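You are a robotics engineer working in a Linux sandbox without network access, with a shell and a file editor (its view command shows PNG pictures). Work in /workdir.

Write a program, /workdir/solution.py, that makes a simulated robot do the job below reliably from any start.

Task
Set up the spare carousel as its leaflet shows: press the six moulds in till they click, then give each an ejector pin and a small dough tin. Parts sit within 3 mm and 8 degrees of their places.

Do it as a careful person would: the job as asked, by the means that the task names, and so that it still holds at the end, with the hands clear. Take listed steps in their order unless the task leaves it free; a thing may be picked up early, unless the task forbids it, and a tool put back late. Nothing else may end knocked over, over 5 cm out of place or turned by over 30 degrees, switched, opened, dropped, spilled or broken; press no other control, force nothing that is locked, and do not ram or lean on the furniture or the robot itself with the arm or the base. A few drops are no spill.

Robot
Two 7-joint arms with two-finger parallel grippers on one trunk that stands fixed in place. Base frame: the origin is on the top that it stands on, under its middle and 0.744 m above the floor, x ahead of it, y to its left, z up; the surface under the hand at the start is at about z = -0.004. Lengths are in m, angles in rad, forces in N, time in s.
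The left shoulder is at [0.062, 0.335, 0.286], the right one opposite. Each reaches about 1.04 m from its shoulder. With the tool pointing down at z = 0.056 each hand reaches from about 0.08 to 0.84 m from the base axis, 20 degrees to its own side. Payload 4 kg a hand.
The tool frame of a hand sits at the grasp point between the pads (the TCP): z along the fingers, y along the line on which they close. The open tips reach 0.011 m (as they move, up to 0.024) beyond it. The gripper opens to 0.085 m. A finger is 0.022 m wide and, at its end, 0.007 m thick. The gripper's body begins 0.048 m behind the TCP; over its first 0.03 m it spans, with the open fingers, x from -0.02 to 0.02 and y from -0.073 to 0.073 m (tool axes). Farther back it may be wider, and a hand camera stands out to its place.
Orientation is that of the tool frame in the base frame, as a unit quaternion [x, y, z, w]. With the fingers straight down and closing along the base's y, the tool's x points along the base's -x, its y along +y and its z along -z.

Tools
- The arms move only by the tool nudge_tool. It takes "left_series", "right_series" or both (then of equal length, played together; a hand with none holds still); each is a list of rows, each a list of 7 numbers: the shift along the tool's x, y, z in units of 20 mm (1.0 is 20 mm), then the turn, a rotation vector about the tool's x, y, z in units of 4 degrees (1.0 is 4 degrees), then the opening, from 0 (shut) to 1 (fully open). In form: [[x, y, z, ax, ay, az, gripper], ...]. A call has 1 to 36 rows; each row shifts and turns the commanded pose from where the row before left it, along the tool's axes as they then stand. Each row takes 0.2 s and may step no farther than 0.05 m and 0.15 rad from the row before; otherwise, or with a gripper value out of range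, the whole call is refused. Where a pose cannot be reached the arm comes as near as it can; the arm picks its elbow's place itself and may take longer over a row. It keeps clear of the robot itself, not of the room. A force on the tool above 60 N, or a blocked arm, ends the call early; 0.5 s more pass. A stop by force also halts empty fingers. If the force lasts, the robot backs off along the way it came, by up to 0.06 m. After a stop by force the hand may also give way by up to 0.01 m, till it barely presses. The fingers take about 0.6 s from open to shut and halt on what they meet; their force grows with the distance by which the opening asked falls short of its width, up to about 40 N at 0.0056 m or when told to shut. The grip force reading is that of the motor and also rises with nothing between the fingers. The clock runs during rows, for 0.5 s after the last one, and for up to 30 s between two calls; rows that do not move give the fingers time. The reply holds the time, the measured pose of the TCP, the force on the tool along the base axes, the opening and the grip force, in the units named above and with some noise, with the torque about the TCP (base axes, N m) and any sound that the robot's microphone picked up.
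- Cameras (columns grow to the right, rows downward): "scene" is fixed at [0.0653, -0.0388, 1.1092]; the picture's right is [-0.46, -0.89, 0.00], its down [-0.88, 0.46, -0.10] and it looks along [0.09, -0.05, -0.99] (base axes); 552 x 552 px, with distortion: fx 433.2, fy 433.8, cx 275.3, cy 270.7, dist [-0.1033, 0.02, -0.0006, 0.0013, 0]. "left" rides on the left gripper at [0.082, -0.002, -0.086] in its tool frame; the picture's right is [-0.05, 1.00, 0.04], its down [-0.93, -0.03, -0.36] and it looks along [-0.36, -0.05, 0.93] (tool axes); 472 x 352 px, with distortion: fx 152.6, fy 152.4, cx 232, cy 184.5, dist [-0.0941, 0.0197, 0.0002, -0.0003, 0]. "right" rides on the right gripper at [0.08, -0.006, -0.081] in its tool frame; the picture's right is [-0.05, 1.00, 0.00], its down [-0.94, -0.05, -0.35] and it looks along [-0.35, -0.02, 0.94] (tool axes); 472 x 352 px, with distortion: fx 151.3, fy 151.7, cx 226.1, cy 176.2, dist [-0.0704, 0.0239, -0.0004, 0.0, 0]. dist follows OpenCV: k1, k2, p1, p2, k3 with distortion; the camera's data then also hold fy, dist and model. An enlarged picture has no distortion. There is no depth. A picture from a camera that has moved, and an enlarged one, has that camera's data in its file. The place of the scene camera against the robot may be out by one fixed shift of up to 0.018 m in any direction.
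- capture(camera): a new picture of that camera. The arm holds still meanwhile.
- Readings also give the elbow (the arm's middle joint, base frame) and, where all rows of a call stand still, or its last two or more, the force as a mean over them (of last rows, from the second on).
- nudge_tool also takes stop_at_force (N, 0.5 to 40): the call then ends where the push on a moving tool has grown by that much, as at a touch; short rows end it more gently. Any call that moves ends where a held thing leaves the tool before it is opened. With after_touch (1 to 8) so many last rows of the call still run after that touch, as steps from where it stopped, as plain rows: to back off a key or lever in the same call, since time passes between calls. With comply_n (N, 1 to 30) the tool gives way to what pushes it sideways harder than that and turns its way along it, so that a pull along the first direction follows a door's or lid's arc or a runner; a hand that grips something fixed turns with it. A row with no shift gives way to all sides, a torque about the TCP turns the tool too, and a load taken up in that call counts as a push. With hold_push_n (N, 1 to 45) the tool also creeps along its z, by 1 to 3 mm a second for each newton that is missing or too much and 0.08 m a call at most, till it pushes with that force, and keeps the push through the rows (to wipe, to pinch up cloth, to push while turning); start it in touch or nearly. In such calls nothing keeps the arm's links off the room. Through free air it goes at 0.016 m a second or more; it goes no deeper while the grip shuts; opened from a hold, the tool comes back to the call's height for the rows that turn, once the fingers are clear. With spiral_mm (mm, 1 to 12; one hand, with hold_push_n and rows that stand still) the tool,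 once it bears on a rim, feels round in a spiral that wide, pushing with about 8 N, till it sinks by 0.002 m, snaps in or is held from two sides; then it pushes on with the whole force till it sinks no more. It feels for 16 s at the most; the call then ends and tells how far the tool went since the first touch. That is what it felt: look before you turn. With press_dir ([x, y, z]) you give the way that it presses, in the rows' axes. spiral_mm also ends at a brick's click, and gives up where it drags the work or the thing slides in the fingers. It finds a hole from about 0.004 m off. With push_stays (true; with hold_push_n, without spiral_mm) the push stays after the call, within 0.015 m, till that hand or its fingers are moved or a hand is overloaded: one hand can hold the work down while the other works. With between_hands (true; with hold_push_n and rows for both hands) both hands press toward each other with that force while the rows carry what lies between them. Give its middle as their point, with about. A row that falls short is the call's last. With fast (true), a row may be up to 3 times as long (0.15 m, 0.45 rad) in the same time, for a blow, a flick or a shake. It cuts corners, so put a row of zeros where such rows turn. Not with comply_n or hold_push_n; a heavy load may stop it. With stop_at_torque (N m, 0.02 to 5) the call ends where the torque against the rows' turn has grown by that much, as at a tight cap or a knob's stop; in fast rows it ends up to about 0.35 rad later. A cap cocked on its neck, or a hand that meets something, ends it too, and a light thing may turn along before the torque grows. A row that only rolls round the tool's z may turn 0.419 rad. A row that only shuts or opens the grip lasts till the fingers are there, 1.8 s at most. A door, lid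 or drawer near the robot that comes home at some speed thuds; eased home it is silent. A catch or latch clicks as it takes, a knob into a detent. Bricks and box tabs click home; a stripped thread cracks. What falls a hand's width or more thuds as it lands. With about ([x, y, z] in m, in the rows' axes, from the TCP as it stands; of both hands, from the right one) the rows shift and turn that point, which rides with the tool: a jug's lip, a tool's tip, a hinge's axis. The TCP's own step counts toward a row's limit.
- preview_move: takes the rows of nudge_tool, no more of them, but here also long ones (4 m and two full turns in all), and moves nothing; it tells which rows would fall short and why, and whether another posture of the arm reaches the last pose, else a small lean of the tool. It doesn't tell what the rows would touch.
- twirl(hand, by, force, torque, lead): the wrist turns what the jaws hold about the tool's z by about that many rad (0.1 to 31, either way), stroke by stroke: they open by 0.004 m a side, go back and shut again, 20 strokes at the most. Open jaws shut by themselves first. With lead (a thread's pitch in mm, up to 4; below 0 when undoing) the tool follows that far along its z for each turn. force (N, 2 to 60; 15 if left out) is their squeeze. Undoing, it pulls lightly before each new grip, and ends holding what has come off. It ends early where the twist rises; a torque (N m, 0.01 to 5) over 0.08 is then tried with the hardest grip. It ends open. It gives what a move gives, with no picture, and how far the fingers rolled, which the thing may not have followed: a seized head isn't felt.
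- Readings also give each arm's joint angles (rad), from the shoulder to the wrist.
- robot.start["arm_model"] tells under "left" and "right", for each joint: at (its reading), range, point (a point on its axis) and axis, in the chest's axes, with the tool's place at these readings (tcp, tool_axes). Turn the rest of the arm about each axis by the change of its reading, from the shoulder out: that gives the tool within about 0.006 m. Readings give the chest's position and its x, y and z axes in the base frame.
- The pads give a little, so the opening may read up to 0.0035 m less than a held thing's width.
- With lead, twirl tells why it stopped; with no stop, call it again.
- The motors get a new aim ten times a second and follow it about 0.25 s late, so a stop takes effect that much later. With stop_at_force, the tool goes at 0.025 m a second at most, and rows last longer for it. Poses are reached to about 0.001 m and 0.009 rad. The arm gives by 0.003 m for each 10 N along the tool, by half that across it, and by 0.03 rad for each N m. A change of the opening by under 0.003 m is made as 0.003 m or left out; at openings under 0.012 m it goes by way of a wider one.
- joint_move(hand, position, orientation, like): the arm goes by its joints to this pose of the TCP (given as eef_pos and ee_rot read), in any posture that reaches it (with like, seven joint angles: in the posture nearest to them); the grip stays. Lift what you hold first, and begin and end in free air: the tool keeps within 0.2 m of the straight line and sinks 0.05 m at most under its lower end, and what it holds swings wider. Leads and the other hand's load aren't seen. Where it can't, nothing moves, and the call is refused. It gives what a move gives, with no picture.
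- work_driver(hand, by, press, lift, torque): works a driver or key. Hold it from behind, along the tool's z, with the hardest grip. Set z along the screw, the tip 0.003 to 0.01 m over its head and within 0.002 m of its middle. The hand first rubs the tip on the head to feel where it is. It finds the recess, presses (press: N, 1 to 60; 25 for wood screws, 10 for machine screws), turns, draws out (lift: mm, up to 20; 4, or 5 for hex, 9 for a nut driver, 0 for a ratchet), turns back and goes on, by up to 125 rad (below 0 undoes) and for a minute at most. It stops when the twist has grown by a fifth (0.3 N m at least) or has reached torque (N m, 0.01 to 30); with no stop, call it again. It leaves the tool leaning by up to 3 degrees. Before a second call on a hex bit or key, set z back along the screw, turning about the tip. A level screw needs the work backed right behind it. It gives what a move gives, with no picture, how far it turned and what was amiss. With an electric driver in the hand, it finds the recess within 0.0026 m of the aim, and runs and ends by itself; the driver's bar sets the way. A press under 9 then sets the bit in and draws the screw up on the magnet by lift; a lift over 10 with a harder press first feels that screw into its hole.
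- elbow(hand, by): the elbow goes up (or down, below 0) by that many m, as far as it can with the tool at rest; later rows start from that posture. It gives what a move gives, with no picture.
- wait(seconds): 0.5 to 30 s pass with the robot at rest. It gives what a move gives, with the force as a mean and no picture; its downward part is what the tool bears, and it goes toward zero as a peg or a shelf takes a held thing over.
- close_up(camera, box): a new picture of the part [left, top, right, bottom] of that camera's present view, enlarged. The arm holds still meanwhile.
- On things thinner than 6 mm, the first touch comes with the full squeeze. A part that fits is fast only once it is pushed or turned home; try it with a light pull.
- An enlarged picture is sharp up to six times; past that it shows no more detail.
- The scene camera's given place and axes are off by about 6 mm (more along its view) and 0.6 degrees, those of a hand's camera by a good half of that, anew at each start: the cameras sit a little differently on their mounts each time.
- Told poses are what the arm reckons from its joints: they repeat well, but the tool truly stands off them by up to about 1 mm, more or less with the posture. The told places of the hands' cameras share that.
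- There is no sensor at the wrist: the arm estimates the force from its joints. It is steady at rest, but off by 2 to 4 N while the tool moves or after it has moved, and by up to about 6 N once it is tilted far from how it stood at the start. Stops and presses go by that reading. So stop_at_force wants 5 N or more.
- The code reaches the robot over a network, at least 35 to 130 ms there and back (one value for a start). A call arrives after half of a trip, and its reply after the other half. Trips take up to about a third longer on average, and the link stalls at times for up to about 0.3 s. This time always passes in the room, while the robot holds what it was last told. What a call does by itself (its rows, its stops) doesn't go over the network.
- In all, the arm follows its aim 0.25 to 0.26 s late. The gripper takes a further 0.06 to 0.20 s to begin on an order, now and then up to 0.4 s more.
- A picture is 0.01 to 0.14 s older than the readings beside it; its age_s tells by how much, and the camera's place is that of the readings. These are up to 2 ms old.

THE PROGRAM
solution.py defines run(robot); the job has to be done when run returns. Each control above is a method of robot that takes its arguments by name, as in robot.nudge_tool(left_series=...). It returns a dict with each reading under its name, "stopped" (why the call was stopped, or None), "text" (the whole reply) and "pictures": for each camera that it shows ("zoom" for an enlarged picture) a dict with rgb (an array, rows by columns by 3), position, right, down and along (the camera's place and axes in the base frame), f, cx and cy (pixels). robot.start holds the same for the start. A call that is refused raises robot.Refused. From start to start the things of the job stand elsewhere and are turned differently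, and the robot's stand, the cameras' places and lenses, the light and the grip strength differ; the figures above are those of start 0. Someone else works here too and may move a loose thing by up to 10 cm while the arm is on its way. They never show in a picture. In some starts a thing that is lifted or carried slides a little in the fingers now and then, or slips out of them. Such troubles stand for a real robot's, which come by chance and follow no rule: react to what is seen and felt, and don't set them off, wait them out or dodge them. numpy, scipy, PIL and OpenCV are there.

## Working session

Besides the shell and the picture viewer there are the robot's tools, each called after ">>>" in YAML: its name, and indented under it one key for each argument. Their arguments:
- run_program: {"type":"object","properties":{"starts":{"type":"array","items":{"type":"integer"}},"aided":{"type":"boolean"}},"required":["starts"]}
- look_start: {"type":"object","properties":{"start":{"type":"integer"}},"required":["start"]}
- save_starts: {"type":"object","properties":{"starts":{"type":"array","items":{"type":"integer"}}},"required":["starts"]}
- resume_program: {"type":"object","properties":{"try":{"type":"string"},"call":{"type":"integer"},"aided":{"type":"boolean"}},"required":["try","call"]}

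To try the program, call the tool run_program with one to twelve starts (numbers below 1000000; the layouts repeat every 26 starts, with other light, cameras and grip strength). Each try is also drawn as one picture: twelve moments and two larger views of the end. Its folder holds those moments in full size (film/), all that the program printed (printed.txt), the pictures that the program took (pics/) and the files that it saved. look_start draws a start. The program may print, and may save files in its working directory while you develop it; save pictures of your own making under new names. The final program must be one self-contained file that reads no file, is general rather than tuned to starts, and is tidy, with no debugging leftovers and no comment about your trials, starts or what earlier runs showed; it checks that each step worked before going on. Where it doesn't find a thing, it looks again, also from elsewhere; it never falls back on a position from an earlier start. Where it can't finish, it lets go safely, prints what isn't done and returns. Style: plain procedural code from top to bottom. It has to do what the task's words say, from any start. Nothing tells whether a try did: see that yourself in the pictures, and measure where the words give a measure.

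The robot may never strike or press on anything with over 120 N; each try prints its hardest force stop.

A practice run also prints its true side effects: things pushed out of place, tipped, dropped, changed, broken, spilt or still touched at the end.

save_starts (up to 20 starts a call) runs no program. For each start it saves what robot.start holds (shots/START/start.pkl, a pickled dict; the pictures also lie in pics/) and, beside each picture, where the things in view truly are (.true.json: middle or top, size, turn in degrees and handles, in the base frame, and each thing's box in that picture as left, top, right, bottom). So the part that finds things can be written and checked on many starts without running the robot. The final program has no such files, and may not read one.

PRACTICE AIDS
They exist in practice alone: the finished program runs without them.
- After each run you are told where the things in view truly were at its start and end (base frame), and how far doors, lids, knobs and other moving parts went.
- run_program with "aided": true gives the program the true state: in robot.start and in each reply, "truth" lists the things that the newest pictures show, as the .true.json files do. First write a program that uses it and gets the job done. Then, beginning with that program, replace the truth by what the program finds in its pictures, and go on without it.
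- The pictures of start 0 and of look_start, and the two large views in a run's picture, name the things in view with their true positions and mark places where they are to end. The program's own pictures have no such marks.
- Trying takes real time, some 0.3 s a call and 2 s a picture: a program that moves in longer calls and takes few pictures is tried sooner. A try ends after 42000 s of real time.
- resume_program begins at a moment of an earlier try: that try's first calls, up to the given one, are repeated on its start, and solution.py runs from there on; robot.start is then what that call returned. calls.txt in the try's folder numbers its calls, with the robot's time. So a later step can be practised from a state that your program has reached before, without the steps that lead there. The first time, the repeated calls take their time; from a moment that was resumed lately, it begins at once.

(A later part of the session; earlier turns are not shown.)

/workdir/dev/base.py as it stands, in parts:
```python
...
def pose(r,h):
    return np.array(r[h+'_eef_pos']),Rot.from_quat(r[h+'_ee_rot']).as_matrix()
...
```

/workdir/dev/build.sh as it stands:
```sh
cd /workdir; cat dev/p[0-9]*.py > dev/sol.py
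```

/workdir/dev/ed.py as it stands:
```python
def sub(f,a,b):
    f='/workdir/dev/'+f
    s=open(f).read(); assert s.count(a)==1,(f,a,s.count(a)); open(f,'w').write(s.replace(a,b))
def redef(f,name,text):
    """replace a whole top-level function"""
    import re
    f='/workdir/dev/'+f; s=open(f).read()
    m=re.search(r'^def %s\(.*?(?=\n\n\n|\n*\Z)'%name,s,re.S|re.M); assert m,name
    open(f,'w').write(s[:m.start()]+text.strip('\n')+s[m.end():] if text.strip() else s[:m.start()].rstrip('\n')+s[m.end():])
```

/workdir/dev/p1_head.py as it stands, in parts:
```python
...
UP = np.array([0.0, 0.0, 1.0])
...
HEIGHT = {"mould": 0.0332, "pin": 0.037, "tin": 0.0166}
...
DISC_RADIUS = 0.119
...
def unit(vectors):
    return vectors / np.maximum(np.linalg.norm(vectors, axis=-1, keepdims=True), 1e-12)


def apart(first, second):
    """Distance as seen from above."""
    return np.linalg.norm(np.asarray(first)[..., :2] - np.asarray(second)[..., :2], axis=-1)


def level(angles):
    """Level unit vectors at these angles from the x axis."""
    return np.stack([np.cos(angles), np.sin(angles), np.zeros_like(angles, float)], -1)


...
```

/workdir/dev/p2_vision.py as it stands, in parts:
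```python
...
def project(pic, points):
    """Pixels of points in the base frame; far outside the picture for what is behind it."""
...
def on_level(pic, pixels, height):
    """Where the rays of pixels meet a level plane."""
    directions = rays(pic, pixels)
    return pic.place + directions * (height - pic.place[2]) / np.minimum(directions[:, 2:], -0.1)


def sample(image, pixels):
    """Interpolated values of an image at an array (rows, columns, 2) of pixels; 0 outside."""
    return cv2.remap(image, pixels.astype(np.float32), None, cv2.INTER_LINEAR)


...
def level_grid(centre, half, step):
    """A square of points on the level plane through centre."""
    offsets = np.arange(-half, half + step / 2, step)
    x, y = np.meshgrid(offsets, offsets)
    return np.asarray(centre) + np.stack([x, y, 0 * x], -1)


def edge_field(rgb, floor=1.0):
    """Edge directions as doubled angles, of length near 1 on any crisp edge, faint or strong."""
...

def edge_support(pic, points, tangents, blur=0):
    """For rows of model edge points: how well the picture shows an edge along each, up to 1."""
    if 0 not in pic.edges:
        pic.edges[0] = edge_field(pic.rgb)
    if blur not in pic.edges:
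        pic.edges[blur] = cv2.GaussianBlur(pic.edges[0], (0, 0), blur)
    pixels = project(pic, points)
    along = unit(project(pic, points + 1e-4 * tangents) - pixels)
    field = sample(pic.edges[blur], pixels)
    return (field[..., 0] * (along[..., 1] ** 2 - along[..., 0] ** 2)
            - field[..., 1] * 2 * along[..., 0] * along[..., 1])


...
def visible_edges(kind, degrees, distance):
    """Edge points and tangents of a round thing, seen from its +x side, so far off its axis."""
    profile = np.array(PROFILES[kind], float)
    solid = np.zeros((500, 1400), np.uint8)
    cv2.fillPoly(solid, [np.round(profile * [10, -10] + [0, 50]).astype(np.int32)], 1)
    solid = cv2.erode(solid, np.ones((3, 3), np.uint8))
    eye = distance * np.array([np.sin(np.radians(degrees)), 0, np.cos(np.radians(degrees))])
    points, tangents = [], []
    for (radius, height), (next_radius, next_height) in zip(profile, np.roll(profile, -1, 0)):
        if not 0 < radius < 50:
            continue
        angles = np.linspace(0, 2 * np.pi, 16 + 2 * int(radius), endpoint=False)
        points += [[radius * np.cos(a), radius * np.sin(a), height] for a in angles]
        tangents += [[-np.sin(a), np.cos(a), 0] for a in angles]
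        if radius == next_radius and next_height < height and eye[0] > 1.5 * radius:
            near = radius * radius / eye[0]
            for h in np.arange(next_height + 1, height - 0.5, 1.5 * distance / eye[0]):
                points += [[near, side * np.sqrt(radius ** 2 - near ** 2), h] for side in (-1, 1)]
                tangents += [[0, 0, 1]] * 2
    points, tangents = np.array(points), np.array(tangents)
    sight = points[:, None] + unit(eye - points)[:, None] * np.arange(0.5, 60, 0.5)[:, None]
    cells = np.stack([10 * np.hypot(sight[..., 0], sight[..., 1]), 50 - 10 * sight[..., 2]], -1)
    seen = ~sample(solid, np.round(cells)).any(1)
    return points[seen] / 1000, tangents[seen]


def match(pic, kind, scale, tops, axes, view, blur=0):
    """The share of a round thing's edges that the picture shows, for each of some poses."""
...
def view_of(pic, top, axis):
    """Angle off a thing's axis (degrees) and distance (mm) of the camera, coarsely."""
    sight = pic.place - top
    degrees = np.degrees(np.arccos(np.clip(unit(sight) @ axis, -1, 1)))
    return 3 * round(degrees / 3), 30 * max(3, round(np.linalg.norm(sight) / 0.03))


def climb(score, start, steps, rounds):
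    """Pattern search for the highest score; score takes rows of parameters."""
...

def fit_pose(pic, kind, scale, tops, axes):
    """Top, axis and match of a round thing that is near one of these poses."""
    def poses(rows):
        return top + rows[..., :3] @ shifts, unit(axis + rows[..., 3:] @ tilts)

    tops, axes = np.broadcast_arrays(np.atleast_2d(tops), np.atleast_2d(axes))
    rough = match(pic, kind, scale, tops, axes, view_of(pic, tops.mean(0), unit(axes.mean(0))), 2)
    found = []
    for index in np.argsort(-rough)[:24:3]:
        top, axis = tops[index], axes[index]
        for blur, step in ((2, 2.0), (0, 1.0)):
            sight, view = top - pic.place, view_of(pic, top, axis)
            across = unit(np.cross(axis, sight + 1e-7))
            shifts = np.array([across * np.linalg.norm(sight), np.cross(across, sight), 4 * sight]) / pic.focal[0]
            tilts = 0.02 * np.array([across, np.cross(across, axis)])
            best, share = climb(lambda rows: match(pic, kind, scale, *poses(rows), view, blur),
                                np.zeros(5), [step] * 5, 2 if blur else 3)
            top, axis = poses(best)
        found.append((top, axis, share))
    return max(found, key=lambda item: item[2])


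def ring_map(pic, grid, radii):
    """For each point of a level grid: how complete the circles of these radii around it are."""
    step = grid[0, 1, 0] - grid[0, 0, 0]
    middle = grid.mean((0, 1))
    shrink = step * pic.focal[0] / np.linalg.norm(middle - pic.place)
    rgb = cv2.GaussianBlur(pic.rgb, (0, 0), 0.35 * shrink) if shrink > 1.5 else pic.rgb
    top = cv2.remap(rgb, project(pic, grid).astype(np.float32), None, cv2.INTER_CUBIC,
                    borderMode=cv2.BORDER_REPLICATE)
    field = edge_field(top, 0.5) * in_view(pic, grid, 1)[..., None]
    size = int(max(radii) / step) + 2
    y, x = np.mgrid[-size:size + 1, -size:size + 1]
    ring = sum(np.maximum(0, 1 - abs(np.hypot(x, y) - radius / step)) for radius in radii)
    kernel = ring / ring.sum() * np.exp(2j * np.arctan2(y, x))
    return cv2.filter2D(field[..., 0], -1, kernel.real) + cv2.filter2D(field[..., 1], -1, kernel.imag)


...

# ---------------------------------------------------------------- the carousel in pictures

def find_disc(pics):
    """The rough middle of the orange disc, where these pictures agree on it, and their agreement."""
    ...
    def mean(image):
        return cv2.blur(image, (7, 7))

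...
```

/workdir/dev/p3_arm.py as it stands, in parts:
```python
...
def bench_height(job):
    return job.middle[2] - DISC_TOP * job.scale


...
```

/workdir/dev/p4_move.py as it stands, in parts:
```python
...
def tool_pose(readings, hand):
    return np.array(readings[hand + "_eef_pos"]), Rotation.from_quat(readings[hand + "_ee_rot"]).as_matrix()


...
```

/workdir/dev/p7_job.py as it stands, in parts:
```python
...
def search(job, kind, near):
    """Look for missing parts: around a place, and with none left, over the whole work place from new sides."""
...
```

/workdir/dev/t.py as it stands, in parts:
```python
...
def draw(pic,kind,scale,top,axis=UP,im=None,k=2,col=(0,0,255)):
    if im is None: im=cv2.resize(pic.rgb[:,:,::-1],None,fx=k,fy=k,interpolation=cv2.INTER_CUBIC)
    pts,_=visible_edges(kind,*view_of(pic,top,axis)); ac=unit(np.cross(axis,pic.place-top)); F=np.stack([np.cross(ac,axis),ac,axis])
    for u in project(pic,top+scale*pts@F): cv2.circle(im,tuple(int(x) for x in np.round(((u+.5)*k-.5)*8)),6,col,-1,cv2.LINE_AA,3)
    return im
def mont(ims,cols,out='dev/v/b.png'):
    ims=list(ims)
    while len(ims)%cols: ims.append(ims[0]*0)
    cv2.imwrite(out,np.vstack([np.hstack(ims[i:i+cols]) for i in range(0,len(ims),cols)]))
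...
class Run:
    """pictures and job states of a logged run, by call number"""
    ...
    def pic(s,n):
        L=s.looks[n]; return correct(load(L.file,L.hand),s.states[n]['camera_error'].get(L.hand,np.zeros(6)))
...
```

View /workdir/dev/v/b.png

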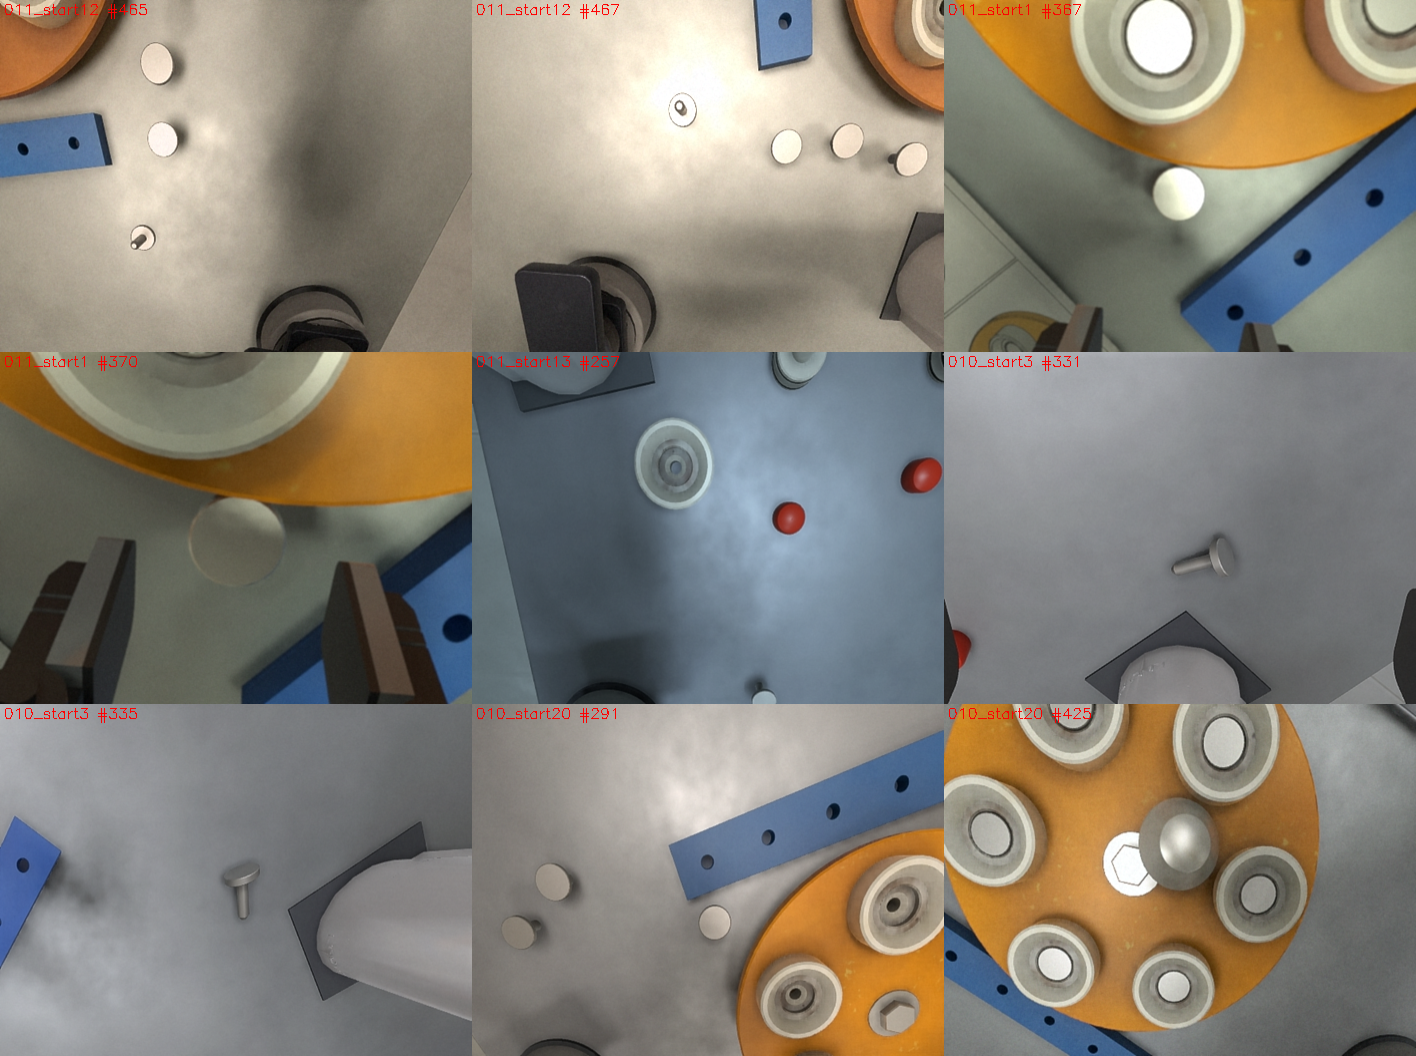

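```bash
cd /workdir/dev && cp -r /workdir/dev /tmp/dev_bak_011 2>/dev/null; python3 - <<'E'
from ed import *
sub('p2_vision.py','''        if radius == next_radius and next_height < height and eye[0] > 1.5 * radius:
            near = radius * radius / eye[0]
            for h in np.arange(next_height + 1, height - 0.5, 1.5 * distance / eye[0]):
                points += [[near, side * np.sqrt(radius ** 2 - near ** 2), h] for side in (-1, 1)]
                tangents += [[0, 0, 1]] * 2
''','''        slope = (radius - next_radius) / max(height - next_height, 1)
        grazing = (radius + slope * (eye[2] - height)) / max(eye[0], 1)
        if next_height < height - 3 and abs(grazing) < 0.67:
            for h, side in product(np.arange(next_height + 1, height - 0.5, 1.5 * distance / eye[0]), (-1, 1)):
                outward = np.array([grazing, side * np.sqrt(1 - grazing ** 2)])
                points.append([*outward * (radius + slope * (h - height)), h])
                tangents.append([*outward * slope, 1])
''')
redef('p2_vision.py','fit_pose','''
def fit_pose(pics, kind, scale, tops, axes, starts=6):
    """Top, axis and match of a round thing that is near one of these poses.

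    One picture says little about distance and tilt, so these are then kept near those of the middle pose.
    """
    def poses(rows):
        return top + rows[..., :3] @ shifts, unit(axis + rows[..., 3:] @ tilts)

    def shares(tops, axes, blur):
        return np.mean([match(pic, kind, scale, tops, axes, view_of(pic, top, axis), blur) for pic in pics], 0)

    def score(tops, axes, blur):
        strayed = 10 * np.abs((tops - middle) @ unit(sight)) + 0.2 * np.linalg.norm(axes - middle_axis, axis=-1)
        return shares(tops, axes, blur) - strayed * (len(pics) == 1) / (1 + blur)

    tops, axes = np.broadcast_arrays(np.atleast_2d(tops), np.atleast_2d(axes))
    top, axis = middle, middle_axis = tops.mean(0), unit(axes.mean(0))
    sight, found = middle - pics[0].place, []
    for index in np.argsort(-score(tops, axes, 2))[:3 * starts:3]:
        top, axis = tops[index], axes[index]
        for blur, step in ((2, 2.0), (0, 1.0)):
            across = unit(np.cross(axis, sight + 1e-7))
            shifts = np.array([across * np.linalg.norm(sight), np.cross(across, sight), 4 * sight]) / pics[0].focal[0]
            tilts = 0.02 * np.array([across, np.cross(across, axis)])
            best, value = climb(lambda rows: score(*poses(rows), blur), np.zeros(5), [step] * 5, 2 if blur else 3)
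            top, axis = poses(best)
        found.append((value, top, axis, shares(top, axis, 0)[0]))
    return max(found, key=lambda item: item[0])[1:]
''')
E
cat > hf.py <<'E'
"""held-part fits on logged pictures, with made-up slides of the expected pose"""
from t import *
rng=np.random.default_rng(0); res={}
t0=time.time()
for d in sorted(glob.glob('/workdir/runs/01[01]_start*')):
    R=Run(d.split('/')[-1]); prev=0
    for n,L in R.looks.items():
        if L.what!='AIM' or n-prev<10:
            if L.what=='AIM': prev=n
            continue
        prev=n
        job=R.job(n); pic=R.pic(n); h=job.held; here,turned=tool_pose(job.now,h.hand)
        top0,axis0=here+turned@h.top,turned@h.axis
        for mode in sys.argv[1:]:
            top,axis=top0,axis0
            if mode=='down': top=top0+0.005*UP
            if mode=='x': top=top0+0.005*turned[:,0]*rng.choice([-1,1])
            if mode=='rot': axis=Rotation.from_rotvec(turned[:,1]*0.26*rng.choice([-1,1])).apply(axis0); top=top0+0.002*UP
            slips=np.array(list(product(np.arange(-9,10)*0.001,np.arange(-9,10)*0.001,np.arange(-8,9)*0.05)))
            tops=top+slips[:,:2]@turned[:,[0,2]].T
            got,ax,share=fit_pose([pic],h.kind,job.scale,tops,Rotation.from_rotvec(slips[:,2:]*turned[:,1]).apply(axis))
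            e=apart(got,top0)*1000; a=np.degrees(np.arccos(min(ax@axis0,1)))
            res.setdefault((h.kind,mode),[]).append((e,abs(got-top0)[2]*1000,a,share))
            if e>2.2 or a>5: print(R.name,n,h.kind,mode,(got-top0)@turned*1000,'%.0f deg %.2f'%(a,share))
for k in sorted(res):
    v=np.array(res[k]); print(k,len(v),'median',np.median(v,0).round(2),'p90',np.quantile(v,.9,0).round(2),'max',v.max(0).round(2),'minshare %.2f'%v[:,3].min())
print(time.time()-t0)
E
python3 hf.py none > /tmp/a.txt & python3 hf.py down > /tmp/b.txt; wait; cat /tmp/a.txt /tmp/b.txt
```

```text
011_start12 655 tin none [-2.0488  0.2845  1.7175] 1 deg 0.55
011_start4 494 tin none [-3.0296 -0.1798  3.5505] 2 deg 0.48
('mould', 'none') 77 median [0.41 0.27 0.32 0.59] p90 [0.89 0.74 0.58 0.63] max [1.7  1.88 0.72 0.66] minshare 0.47
('pin', 'none') 51 median [0.53 0.27 1.14 0.55] p90 [0.97 0.97 1.48 0.6 ] max [2.19 2.19 2.   0.62] minshare 0.40
('tin', 'none') 33 median [0.64 0.53 0.41 0.62] p90 [1.27 1.36 2.03 0.67] max [3.7  2.85 3.43 0.74] minshare 0.45
116.5046284198761
011_start14 367 pin down [ 2.2043  0.6712 -2.7281] 2 deg 0.42
('mould', 'down') 77 median [0.43 0.33 0.33 0.59] p90 [0.94 0.78 0.64 0.63] max [1.8  1.78 0.91 0.66] minshare 0.47
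('pin', 'down') 51 median [0.56 0.43 1.15 0.55] p90 [0.98 1.11 1.44 0.6 ] max [2.3  2.73 2.01 0.62] minshare 0.40
('tin', 'down') 33 median [0.67 0.66 0.41 0.62] p90 [1.33 1.89 2.41 0.67] max [1.56 2.61 3.7  0.74] minshare 0.43
122.65463256835938
```

```bash
cd /workdir/dev && python3 - <<'E'
from ed import *
sub('p2_vision.py','''def ring_map(pic, grid, radii):''','''def fit_held(pic, kind, scale, top, axis, tool_axes):
    """Top, axis and match of a part that may have slid between the pads, though hardly straight along the sight."""
    slides = np.array(list(product(range(-9, 10), repeat=3))) * [0.001, 0.05, 0.001]
    found, axis, share = fit_pose([pic], kind, scale, top + slides * [1, 0, 1] @ tool_axes.T,
                                  Rotation.from_rotvec(slides * [0, 1, 0] @ tool_axes.T).apply(axis))
    sight = unit(top - pic.place)
    along, across = (found - top) @ sight, np.linalg.norm(np.cross(found - top, sight))
    return found + (np.clip(along, -1.2 * across, 1.2 * across) - along) * sight, axis, share


def ring_map(pic, grid, radii):''')
sub('hf.py','''            slips=np.array(list(product(np.arange(-9,10)*0.001,np.arange(-9,10)*0.001,np.arange(-8,9)*0.05)))
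            tops=top+slips[:,:2]@turned[:,[0,2]].T
            got,ax,share=fit_pose([pic],h.kind,job.scale,tops,Rotation.from_rotvec(slips[:,2:]*turned[:,1]).apply(axis))
''','''            got,ax,share=fit_held(pic,h.kind,job.scale,top,axis,turned)
''')
E
python3 hf.py x > /tmp/a.txt & python3 hf.py rot > /tmp/b.txt; wait; cat /tmp/a.txt /tmp/b.txt
```

```text
011_start11 319 pin x [-0.0508  0.1498 -2.8026] 29 deg 0.42
011_start12 520 pin x [-2.0415  0.002   2.5543] 1 deg 0.61
011_start12 655 tin x [-2.1953  0.2258  1.8572] 1 deg 0.55
('mould', 'x') 77 median [0.4  0.3  0.32 0.59] p90 [0.95 0.78 0.62 0.63] max [1.51 1.45 0.85 0.66] minshare 0.47
('pin', 'x') 51 median [0.66 0.68 1.17 0.55] p90 [1.13 1.55 1.62 0.6 ] max [ 2.53  2.84 28.63  0.62] minshare 0.40
('tin', 'x') 33 median [0.66 0.7  0.41 0.62] p90 [1.42 1.48 1.59 0.67] max [2.53 3.64 3.52 0.74] minshare 0.47
115.55071258544922Traceback (most recent call last):
  File "/workdir/dev/hf.py", line 2, in <module>
    from t import *
  File "/workdir/dev/t.py", line 5, in <module>
    np.set_printoptions(precision=4,suppress=True,linewidth=170)
    ^^
NameError: name 'np' is not defined
```

```bash
cd /workdir/dev && echo 'cd /workdir; cat dev/p[0-9]*.py > dev/sol.$$ && mv dev/sol.$$ dev/sol.py' > build.sh && python3 - <<'E'
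from ed import *
redef('p2_vision.py','edge_support','''
def edges_of(pic, blur):
    if blur not in pic.edges:
        pic.edges[blur] = cv2.GaussianBlur(edges_of(pic, 0), (0, 0), blur) if blur else edge_field(pic.rgb)
    return pic.edges[blur]
''')
redef('p2_vision.py','match','''
def outline(pic, kind, scale, tops, axes, view):
    """For each of some poses of a round thing: the pixels of its edges and the edge field expected there."""
    tops, axes = np.broadcast_arrays(np.atleast_2d(tops), np.atleast_2d(axes))
    points, tangents = (values[::3 if len(tops) > 500 else 1] for values in visible_edges(kind, *view))
    across = unit(np.cross(axes, pic.place - tops + 1e-7))
    frames = np.stack([np.cross(across, axes), across, axes], 1)
    points = tops[:, None] + scale * points @ frames
    pixels = project(pic, points)
    x, y = np.moveaxis(unit(project(pic, points + 1e-4 * tangents @ frames) - pixels), -1, 0)
    return pixels, np.stack([y * y - x * x, -2 * x * y], -1)


def match(pic, kind, scale, tops, axes, view, blur=0):
    """The share of a round thing's edges that the picture shows, for each of some poses."""
    pixels, expected = outline(pic, kind, scale, tops, axes, view)
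    return (sample(edges_of(pic, blur), pixels) * expected).sum(-1).mean(1)
''')
sub('p2_vision.py','''

# ---------------------------------------------------------------- the carousel in pictures''','''

def rough_poses(pic, kind, scale, centre):
    """The best matches (share, top, axis) for a part turned in any way, with its middle within 4 cm of a place."""
    rises = np.linspace(-0.995, 0.995, 200)
    axes = level(2.4 * np.arange(200)) * np.sqrt(1 - rises[:, None] ** 2) + rises[:, None] * UP
    pixel = (centre - pic.place) @ pic.axes[:, 2] / pic.focal[0]
    middle, reach, size = np.round(project(pic, centre)), int(0.04 / pixel), int(0.045 / pixel)
    offsets = np.moveaxis(np.mgrid[-reach - size:reach + size + 1, -reach - size:reach + size + 1][::-1], 0, -1)
    field, maps = sample(edges_of(pic, 1), middle + offsets), []
    for axis in axes:
        top = centre + axis * HEIGHT[kind] * scale / 2
        pixels, expected = outline(pic, kind, scale, top, axis, view_of(pic, top, axis))
        columns, rows = (np.round(pixels[0] - middle).astype(int).clip(-size, size) + size).T
        template = np.zeros((2 * size + 1, 2 * size + 1, 2), np.float32)
        np.add.at(template, (rows, columns), expected[0] / (len(rows) + 15))
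        maps.append(cv2.matchTemplate(field, template, cv2.TM_CCORR))
    shares, best = np.max(maps, 0), axes[np.argmax(maps, 0)]
    peaks = (shares == cv2.dilate(shares, np.ones((9, 9)))) & (shares > 0.15)
    if not peaks.any():
        return []
    middles = on_level(pic, middle + offsets[size:-size, size:-size][peaks], centre[2])
    return list(zip(shares[peaks], middles + best[peaks] * HEIGHT[kind] * scale / 2, best[peaks]))


# ---------------------------------------------------------------- the carousel in pictures''')
E
cat > d0.py <<'E'
from t import *
ims=[]
for r,ns,kind,c in (('011_start12',(465,467,469),'pin',(0.0946,-0.1012)),('010_start3',(331,333,335),'pin',(0.1538,-0.409)),('010_start20',(425,427,429),'tin',(0.2765,-0.0326))):
    R=Run(r); job=R.job(ns[0]); pics=[R.pic(n) for n in ns]
    for i,pic in enumerate(pics):
        t0=time.time(); C=[]
        for tile in level_grid([*c,0],0.105,0.07).reshape(-1,3):
            d=apart(tile,job.middle)-DISC_RADIUS*job.scale
            for z in [bench_height(job)]*bool(d>-0.05)+[job.middle[2]]*bool(d<0.05):
                C+=rough_poses(pic,kind,job.scale,tile+(z+HEIGHT[kind]*0.5)*UP)
        C.sort(key=lambda c:-c[0]); t1=time.time()
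        im=None; out=[]
        for s,top,axis in C[:12]:
            line=top+np.arange(-20,21)[:,None]*0.001*unit(top-pic.place)
            tp,ax,sh=fit_pose([pic,pics[i-1],pics[i-2]],kind,job.scale,line,axis,1)
            out.append((sh,s,tp,ax,[round(match(p,kind,job.scale,tp,ax,view_of(p,tp,ax))[0],2) for p in pics]))
        print(r,ns[i],len(C),'%.1fs %.1fs'%(t1-t0,time.time()-t1), 'bench %.4f'%bench_height(job))
        out.sort(key=lambda o:-o[0])
        for o in out[:6]: print('   %.2f rough %.2f'%o[:2],o[2],o[3].round(2),np.array(o[4]))
        for o in out:
            if o[0]>0.3: im=draw(pic,kind,job.scale,o[2],o[3],im,1)
        ims.append(im if im is not None else pic.rgb[:,:,::-1])
mont(ims,3,'/workdir/dev/v/b.png')
E
python3 hf.py rot > /tmp/b.txt & python3 d0.py; wait; cat /tmp/b.txt
```

```text
011_start12 465 111 16.0s 2.0s bench -0.0034
   0.57 rough 0.37 [ 0.1622 -0.1984  0.0308] [-0.01 -0.01  1.  ] [0.6  0.57 0.55]
   0.57 rough 0.36 [ 0.1622 -0.1984  0.0303] [-0.03 -0.01  1.  ] [0.61 0.59 0.52]
   0.57 rough 0.37 [ 0.1561 -0.1554  0.0306] [ 0.07 -0.05  1.  ] [0.6  0.61 0.51]
   0.57 rough 0.38 [ 0.1561 -0.1555  0.0302] [ 0.08 -0.05  1.  ] [0.6  0.62 0.48]
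   0.57 rough 0.40 [ 0.1562 -0.1556  0.0301] [ 0.04 -0.06  1.  ] [0.6  0.61 0.5 ]
   0.57 rough 0.34 [ 0.1622 -0.1982  0.0308] [0.01 0.01 1.  ] [0.59 0.59 0.52]
011_start12 467 116 14.8s 2.7s bench -0.0034
   0.57 rough 0.37 [ 0.1622 -0.1985  0.0307] [-0.01 -0.01  1.  ] [0.6  0.58 0.55]
   0.57 rough 0.37 [ 0.1623 -0.1985  0.03  ] [-0.03 -0.01  1.  ] [0.61 0.58 0.53]
   0.57 rough 0.35 [ 0.156  -0.1557  0.0294] [-0.18 -0.06  0.98] [0.61 0.6  0.5 ]
   0.57 rough 0.39 [ 0.1563 -0.1556  0.0294] [ 0.01 -0.02  1.  ] [0.6  0.6  0.51]
   0.55 rough 0.41 [ 0.156  -0.1555  0.0306] [ 0.09 -0.08  0.99] [0.58 0.62 0.47]
   0.55 rough 0.36 [ 0.1561 -0.1553  0.0292] [-0.21  0.26  0.94] [0.62 0.59 0.46]
011_start12 469 159 15.7s 3.4s bench -0.0034
   0.57 rough 0.28 [ 0.1621 -0.1982  0.031 ] [-0.03 -0.02  1.  ] [0.59 0.58 0.54]
   0.57 rough 0.29 [ 0.1563 -0.1557  0.0297] [-0.05 -0.06  1.  ] [0.61 0.6  0.5 ]
   0.57 rough 0.30 [ 0.156  -0.1553  0.0308] [ 0.05 -0.04  1.  ] [0.59 0.61 0.51]
   0.55 rough 0.40 [ 0.1561 -0.1555  0.0288] [-0.39  0.14  0.91] [0.62 0.51 0.53]
   0.55 rough 0.28 [ 0.156  -0.1553  0.0291] [-0.16  0.21  0.96] [0.62 0.58 0.45]
   0.54 rough 0.39 [ 0.1623 -0.1985  0.0287] [-0.29  0.39  0.87] [0.65 0.55 0.42]
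010_start3 331 29 25.0s 3.4s bench -0.0021
   0.38 rough 0.25 [ 0.1414 -0.4387  0.0099] [-0.2  -0.95  0.25] [0.32 0.4  0.4 ]
   0.37 rough 0.21 [ 0.1413 -0.4387  0.0096] [-0.2  -0.95  0.25] [0.32 0.4  0.4 ]
   0.26 rough 0.16 [ 0.057  -0.3797 -0.0085] [-0.02 -0.9  -0.43] [0.3  0.19 0.27]
   0.25 rough 0.16 [ 0.1548 -0.4204  0.0134] [ 0.87 -0.28 -0.4 ] [0.25 0.31 0.2 ]
   0.21 rough 0.17 [ 0.0795 -0.3651 -0.0061] [-0.54  0.62  0.56] [0.12 0.25 0.25]
   0.20 rough 0.17 [ 0.0644 -0.3719 -0.0048] [-0.28  0.82  0.5 ] [0.14 0.2  0.26]
010_start3 333 33 16.0s 2.7s bench -0.0021
   0.37 rough 0.22 [ 0.1418 -0.439   0.0108] [-0.19 -0.95  0.25] [0.33 0.39 0.4 ]
   0.27 rough 0.23 [ 0.1443 -0.4125 -0.0051] [ 0.86 -0.3  -0.4 ] [0.24 0.29 0.29]
   0.26 rough 0.21 [ 0.1456 -0.4128 -0.0069] [ 0.81 -0.21 -0.55] [0.28 0.26 0.23]
   0.26 rough 0.23 [ 0.1358 -0.4376 -0.002 ] [-0.4  -0.9  -0.17] [0.18 0.35 0.24]
   0.25 rough 0.23 [ 0.1547 -0.4204  0.0134] [ 0.87 -0.28 -0.4 ] [0.25 0.32 0.2 ]
   0.25 rough 0.18 [ 0.0569 -0.38   -0.0084] [-0.01 -0.91 -0.41] [0.26 0.22 0.29]
010_start3 335 47 14.0s 3.3s bench -0.0021
   0.38 rough 0.18 [ 0.1417 -0.4389  0.0103] [-0.19 -0.95  0.25] [0.32 0.4  0.4 ]
   0.37 rough 0.23 [ 0.1416 -0.4386  0.0099] [-0.19 -0.95  0.25] [0.32 0.41 0.4 ]
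   0.29 rough 0.19 [ 0.1439 -0.4123 -0.006 ] [ 0.86 -0.3  -0.41] [0.24 0.3  0.34]
   0.27 rough 0.18 [ 0.1019 -0.3708 -0.0001] [ 0.34 -0.25  0.91] [0.26 0.28 0.26]
   0.21 rough 0.19 [ 0.0794 -0.3652 -0.0063] [-0.55  0.62  0.56] [0.12 0.25 0.25]
   0.19 rough 0.19 [ 0.0964 -0.2756 -0.0077] [-0.01  0.84  0.54] [0.12 0.29 0.17]
010_start20 425 633 40.6s 8.7s bench -0.0047
   0.47 rough 0.39 [0.2586 0.0022 0.0813] [ 0.09 -0.17  0.98] [0.5  0.45 0.46]
   0.43 rough 0.37 [0.2585 0.0116 0.0469] [ 0.23  0.35 -0.91] [0.34 0.33 0.63]
   0.43 rough 0.37 [0.3404 0.0369 0.0696] [-0.02  0.26 -0.96] [0.44 0.64 0.21]
   0.43 rough 0.39 [0.3402 0.0367 0.0699] [-0.02  0.26 -0.97] [0.45 0.63 0.21]
   0.39 rough 0.40 [ 0.1893 -0.0201  0.0224] [-0.9   0.22  0.37] [0.52 0.54 0.11]
   0.39 rough 0.45 [ 0.1889 -0.0195  0.0214] [-0.9   0.23  0.37] [0.51 0.55 0.11]
010_start20 427 696 40.0s 7.5s bench -0.0047
   0.66 rough 0.39 [ 0.3041 -0.0809  0.0528] [ 0.15  0.15 -0.98] [0.71 0.62 0.64]
   0.46 rough 0.40 [ 0.2461 -0.0787  0.083 ] [0.39 0.36 0.85] [0.39 0.59 0.41]
   0.44 rough 0.38 [ 0.2446 -0.0801  0.0802] [0.27 0.23 0.93] [0.4  0.55 0.37]
   0.41 rough 0.42 [ 0.3078 -0.1377  0.0801] [-0.15  0.13  0.98] [0.25 0.53 0.45]
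   0.41 rough 0.40 [ 0.2429 -0.081   0.0804] [0.1  0.11 0.99] [0.38 0.48 0.36]
   0.39 rough 0.44 [ 0.1893 -0.0189  0.0218] [-0.9   0.23  0.37] [0.52 0.55 0.1 ]
010_start20 429 639 50.2s 5.7s bench -0.0047
   0.47 rough 0.39 [0.2589 0.0019 0.0813] [ 0.15 -0.2   0.97] [0.51 0.45 0.46]
   0.41 rough 0.38 [0.2622 0.0062 0.0581] [ 0.39  0.   -0.92] [0.45 0.41 0.36]
   0.41 rough 0.36 [ 0.3082 -0.1377  0.0793] [-0.17  0.18  0.97] [0.25 0.52 0.46]
   0.40 rough 0.39 [0.2616 0.0038 0.06  ] [ 0.34 -0.12 -0.93] [0.41 0.39 0.4 ]
   0.39 rough 0.36 [0.2526 0.0179 0.0369] [ 0.01  0.6  -0.8 ] [0.39 0.45 0.34]
   0.39 rough 0.36 [0.2595 0.0025 0.0623] [ 0.18 -0.18 -0.97] [0.37 0.39 0.41]
010_start20 380 pin rot [ 0.8385 -0.109   0.2965] 18 deg 0.40
011_start14 367 pin rot [ 0.9715  0.7149 -0.6596] 7 deg 0.40
('mould', 'rot') 77 median [0.4  0.31 0.4  0.59] p90 [0.9  0.73 0.64 0.63] max [1.71 1.55 0.89 0.66] minshare 0.47
('pin', 'rot') 51 median [0.45 0.24 1.17 0.55] p90 [0.85 0.86 1.63 0.6 ] max [ 1.2   1.08 18.08  0.62] minshare 0.40
('tin', 'rot') 33 median [0.47 0.45 0.55 0.62] p90 [0.96 1.02 2.13 0.67] max [1.1  1.58 3.46 0.74] minshare 0.43
138.74704933166504
```

```bash
cd /workdir/dev && python3 - <<'E'
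import glob,re,numpy as np
G={}
for d in sorted(glob.glob('/workdir/runs/01[01]_start*')):
    prev=None; cl=[]; sc=1
    for l in open(d+'/printed.txt'):
        if l.startswith('EXPLORED'): sc=float(re.search(r'scale (\S+)',l)[1])
        if l.startswith('PLAN'): kind=l.split()[2]
        m=re.search(r' g([\d.]+) .*F\[(.*?)\] op ([\d.]+)/(\d+)',l)
        if m:
            F=np.array(m[2].split(','),float)
            if 'snap' in l: cl.append('%.0f/%.0f'%(prev[2],F[2]))
            prev=F
            g,op,f=float(m[1]),float(m[3]),int(m[4])
            if f>3 and g>1: G.setdefault(kind,[]).append((op-{'mould':55.2,'pin':22.8,'tin':51.1}[kind]*sc,op-g,f))
            elif g>1: G.setdefault('free',[]).append((0,op-g,f))
    print(d[-10:],cl)
for k,v in G.items(): print(k,np.quantile(v,[0,.02,.5,.98,1],axis=0).T.round(1).tolist())
E
```

```text
010_start0 ['26/26', '22/26', '19/23', '16/22', '19/23', '16/21']
10_start20 ['20/24', '13/16', '26/32', '24/31', '13/20', '16/22']
010_start3 ['24/25', '16/24', '30/35', '22/26', '16/17', '24/26']
011_start1 ['30/35', '25/32', '11/16', '25/29', '20/22', '19/24']
11_start10 ['28/26', '14/19', '18/20', '29/28', '29/30', '23/26']
11_start11 ['15/20', '31/34', '21/22', '21/23', '20/25', '21/26']
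11_start12 ['18/21', '29/32', '28/29', '22/25', '26/31']
11_start13 ['25/28', '22/24', '27/30', '-0/28']
11_start14 ['25/30', '14/19', '10/15', '24/30', '24/29', '27/32']
011_start2 ['29/33', '22/28', '29/29', '19/24', '22/25', '23/27']
011_start4 ['21/25', '22/23', '13/16', '19/22', '21/26', '22/26']
011_start5 ['29/28', '27/31', '23/25', '15/18', '23/23', '29/31']
011_start6 ['19/25', '15/20', '27/32', '18/22', '25/2']
free [[0.0, 0.0, 0.0, 0.0, 0.0], [-0.5, -0.3, 0.2, 0.9, 1.3], [0.0, 0.0, 0.0, 0.0, 0.0]]
mould [[-2.1, -2.0, 0.0, 1.2, 1.2], [9.9, 10.0, 12.0, 13.2, 13.2], [35.0, 38.0, 42.0, 51.0, 52.0]]
pin [[-0.8, -0.8, -0.2, 0.2, 0.2], [7.2, 7.2, 7.8, 8.2, 8.2], [23.0, 24.0, 30.0, 44.0, 45.0]]
tin [[-1.3, -1.3, -0.1, 0.4, 0.4], [1.7, 1.7, 2.9, 3.4, 3.4], [16.0, 16.4, 18.0, 21.0, 21.0]]
```

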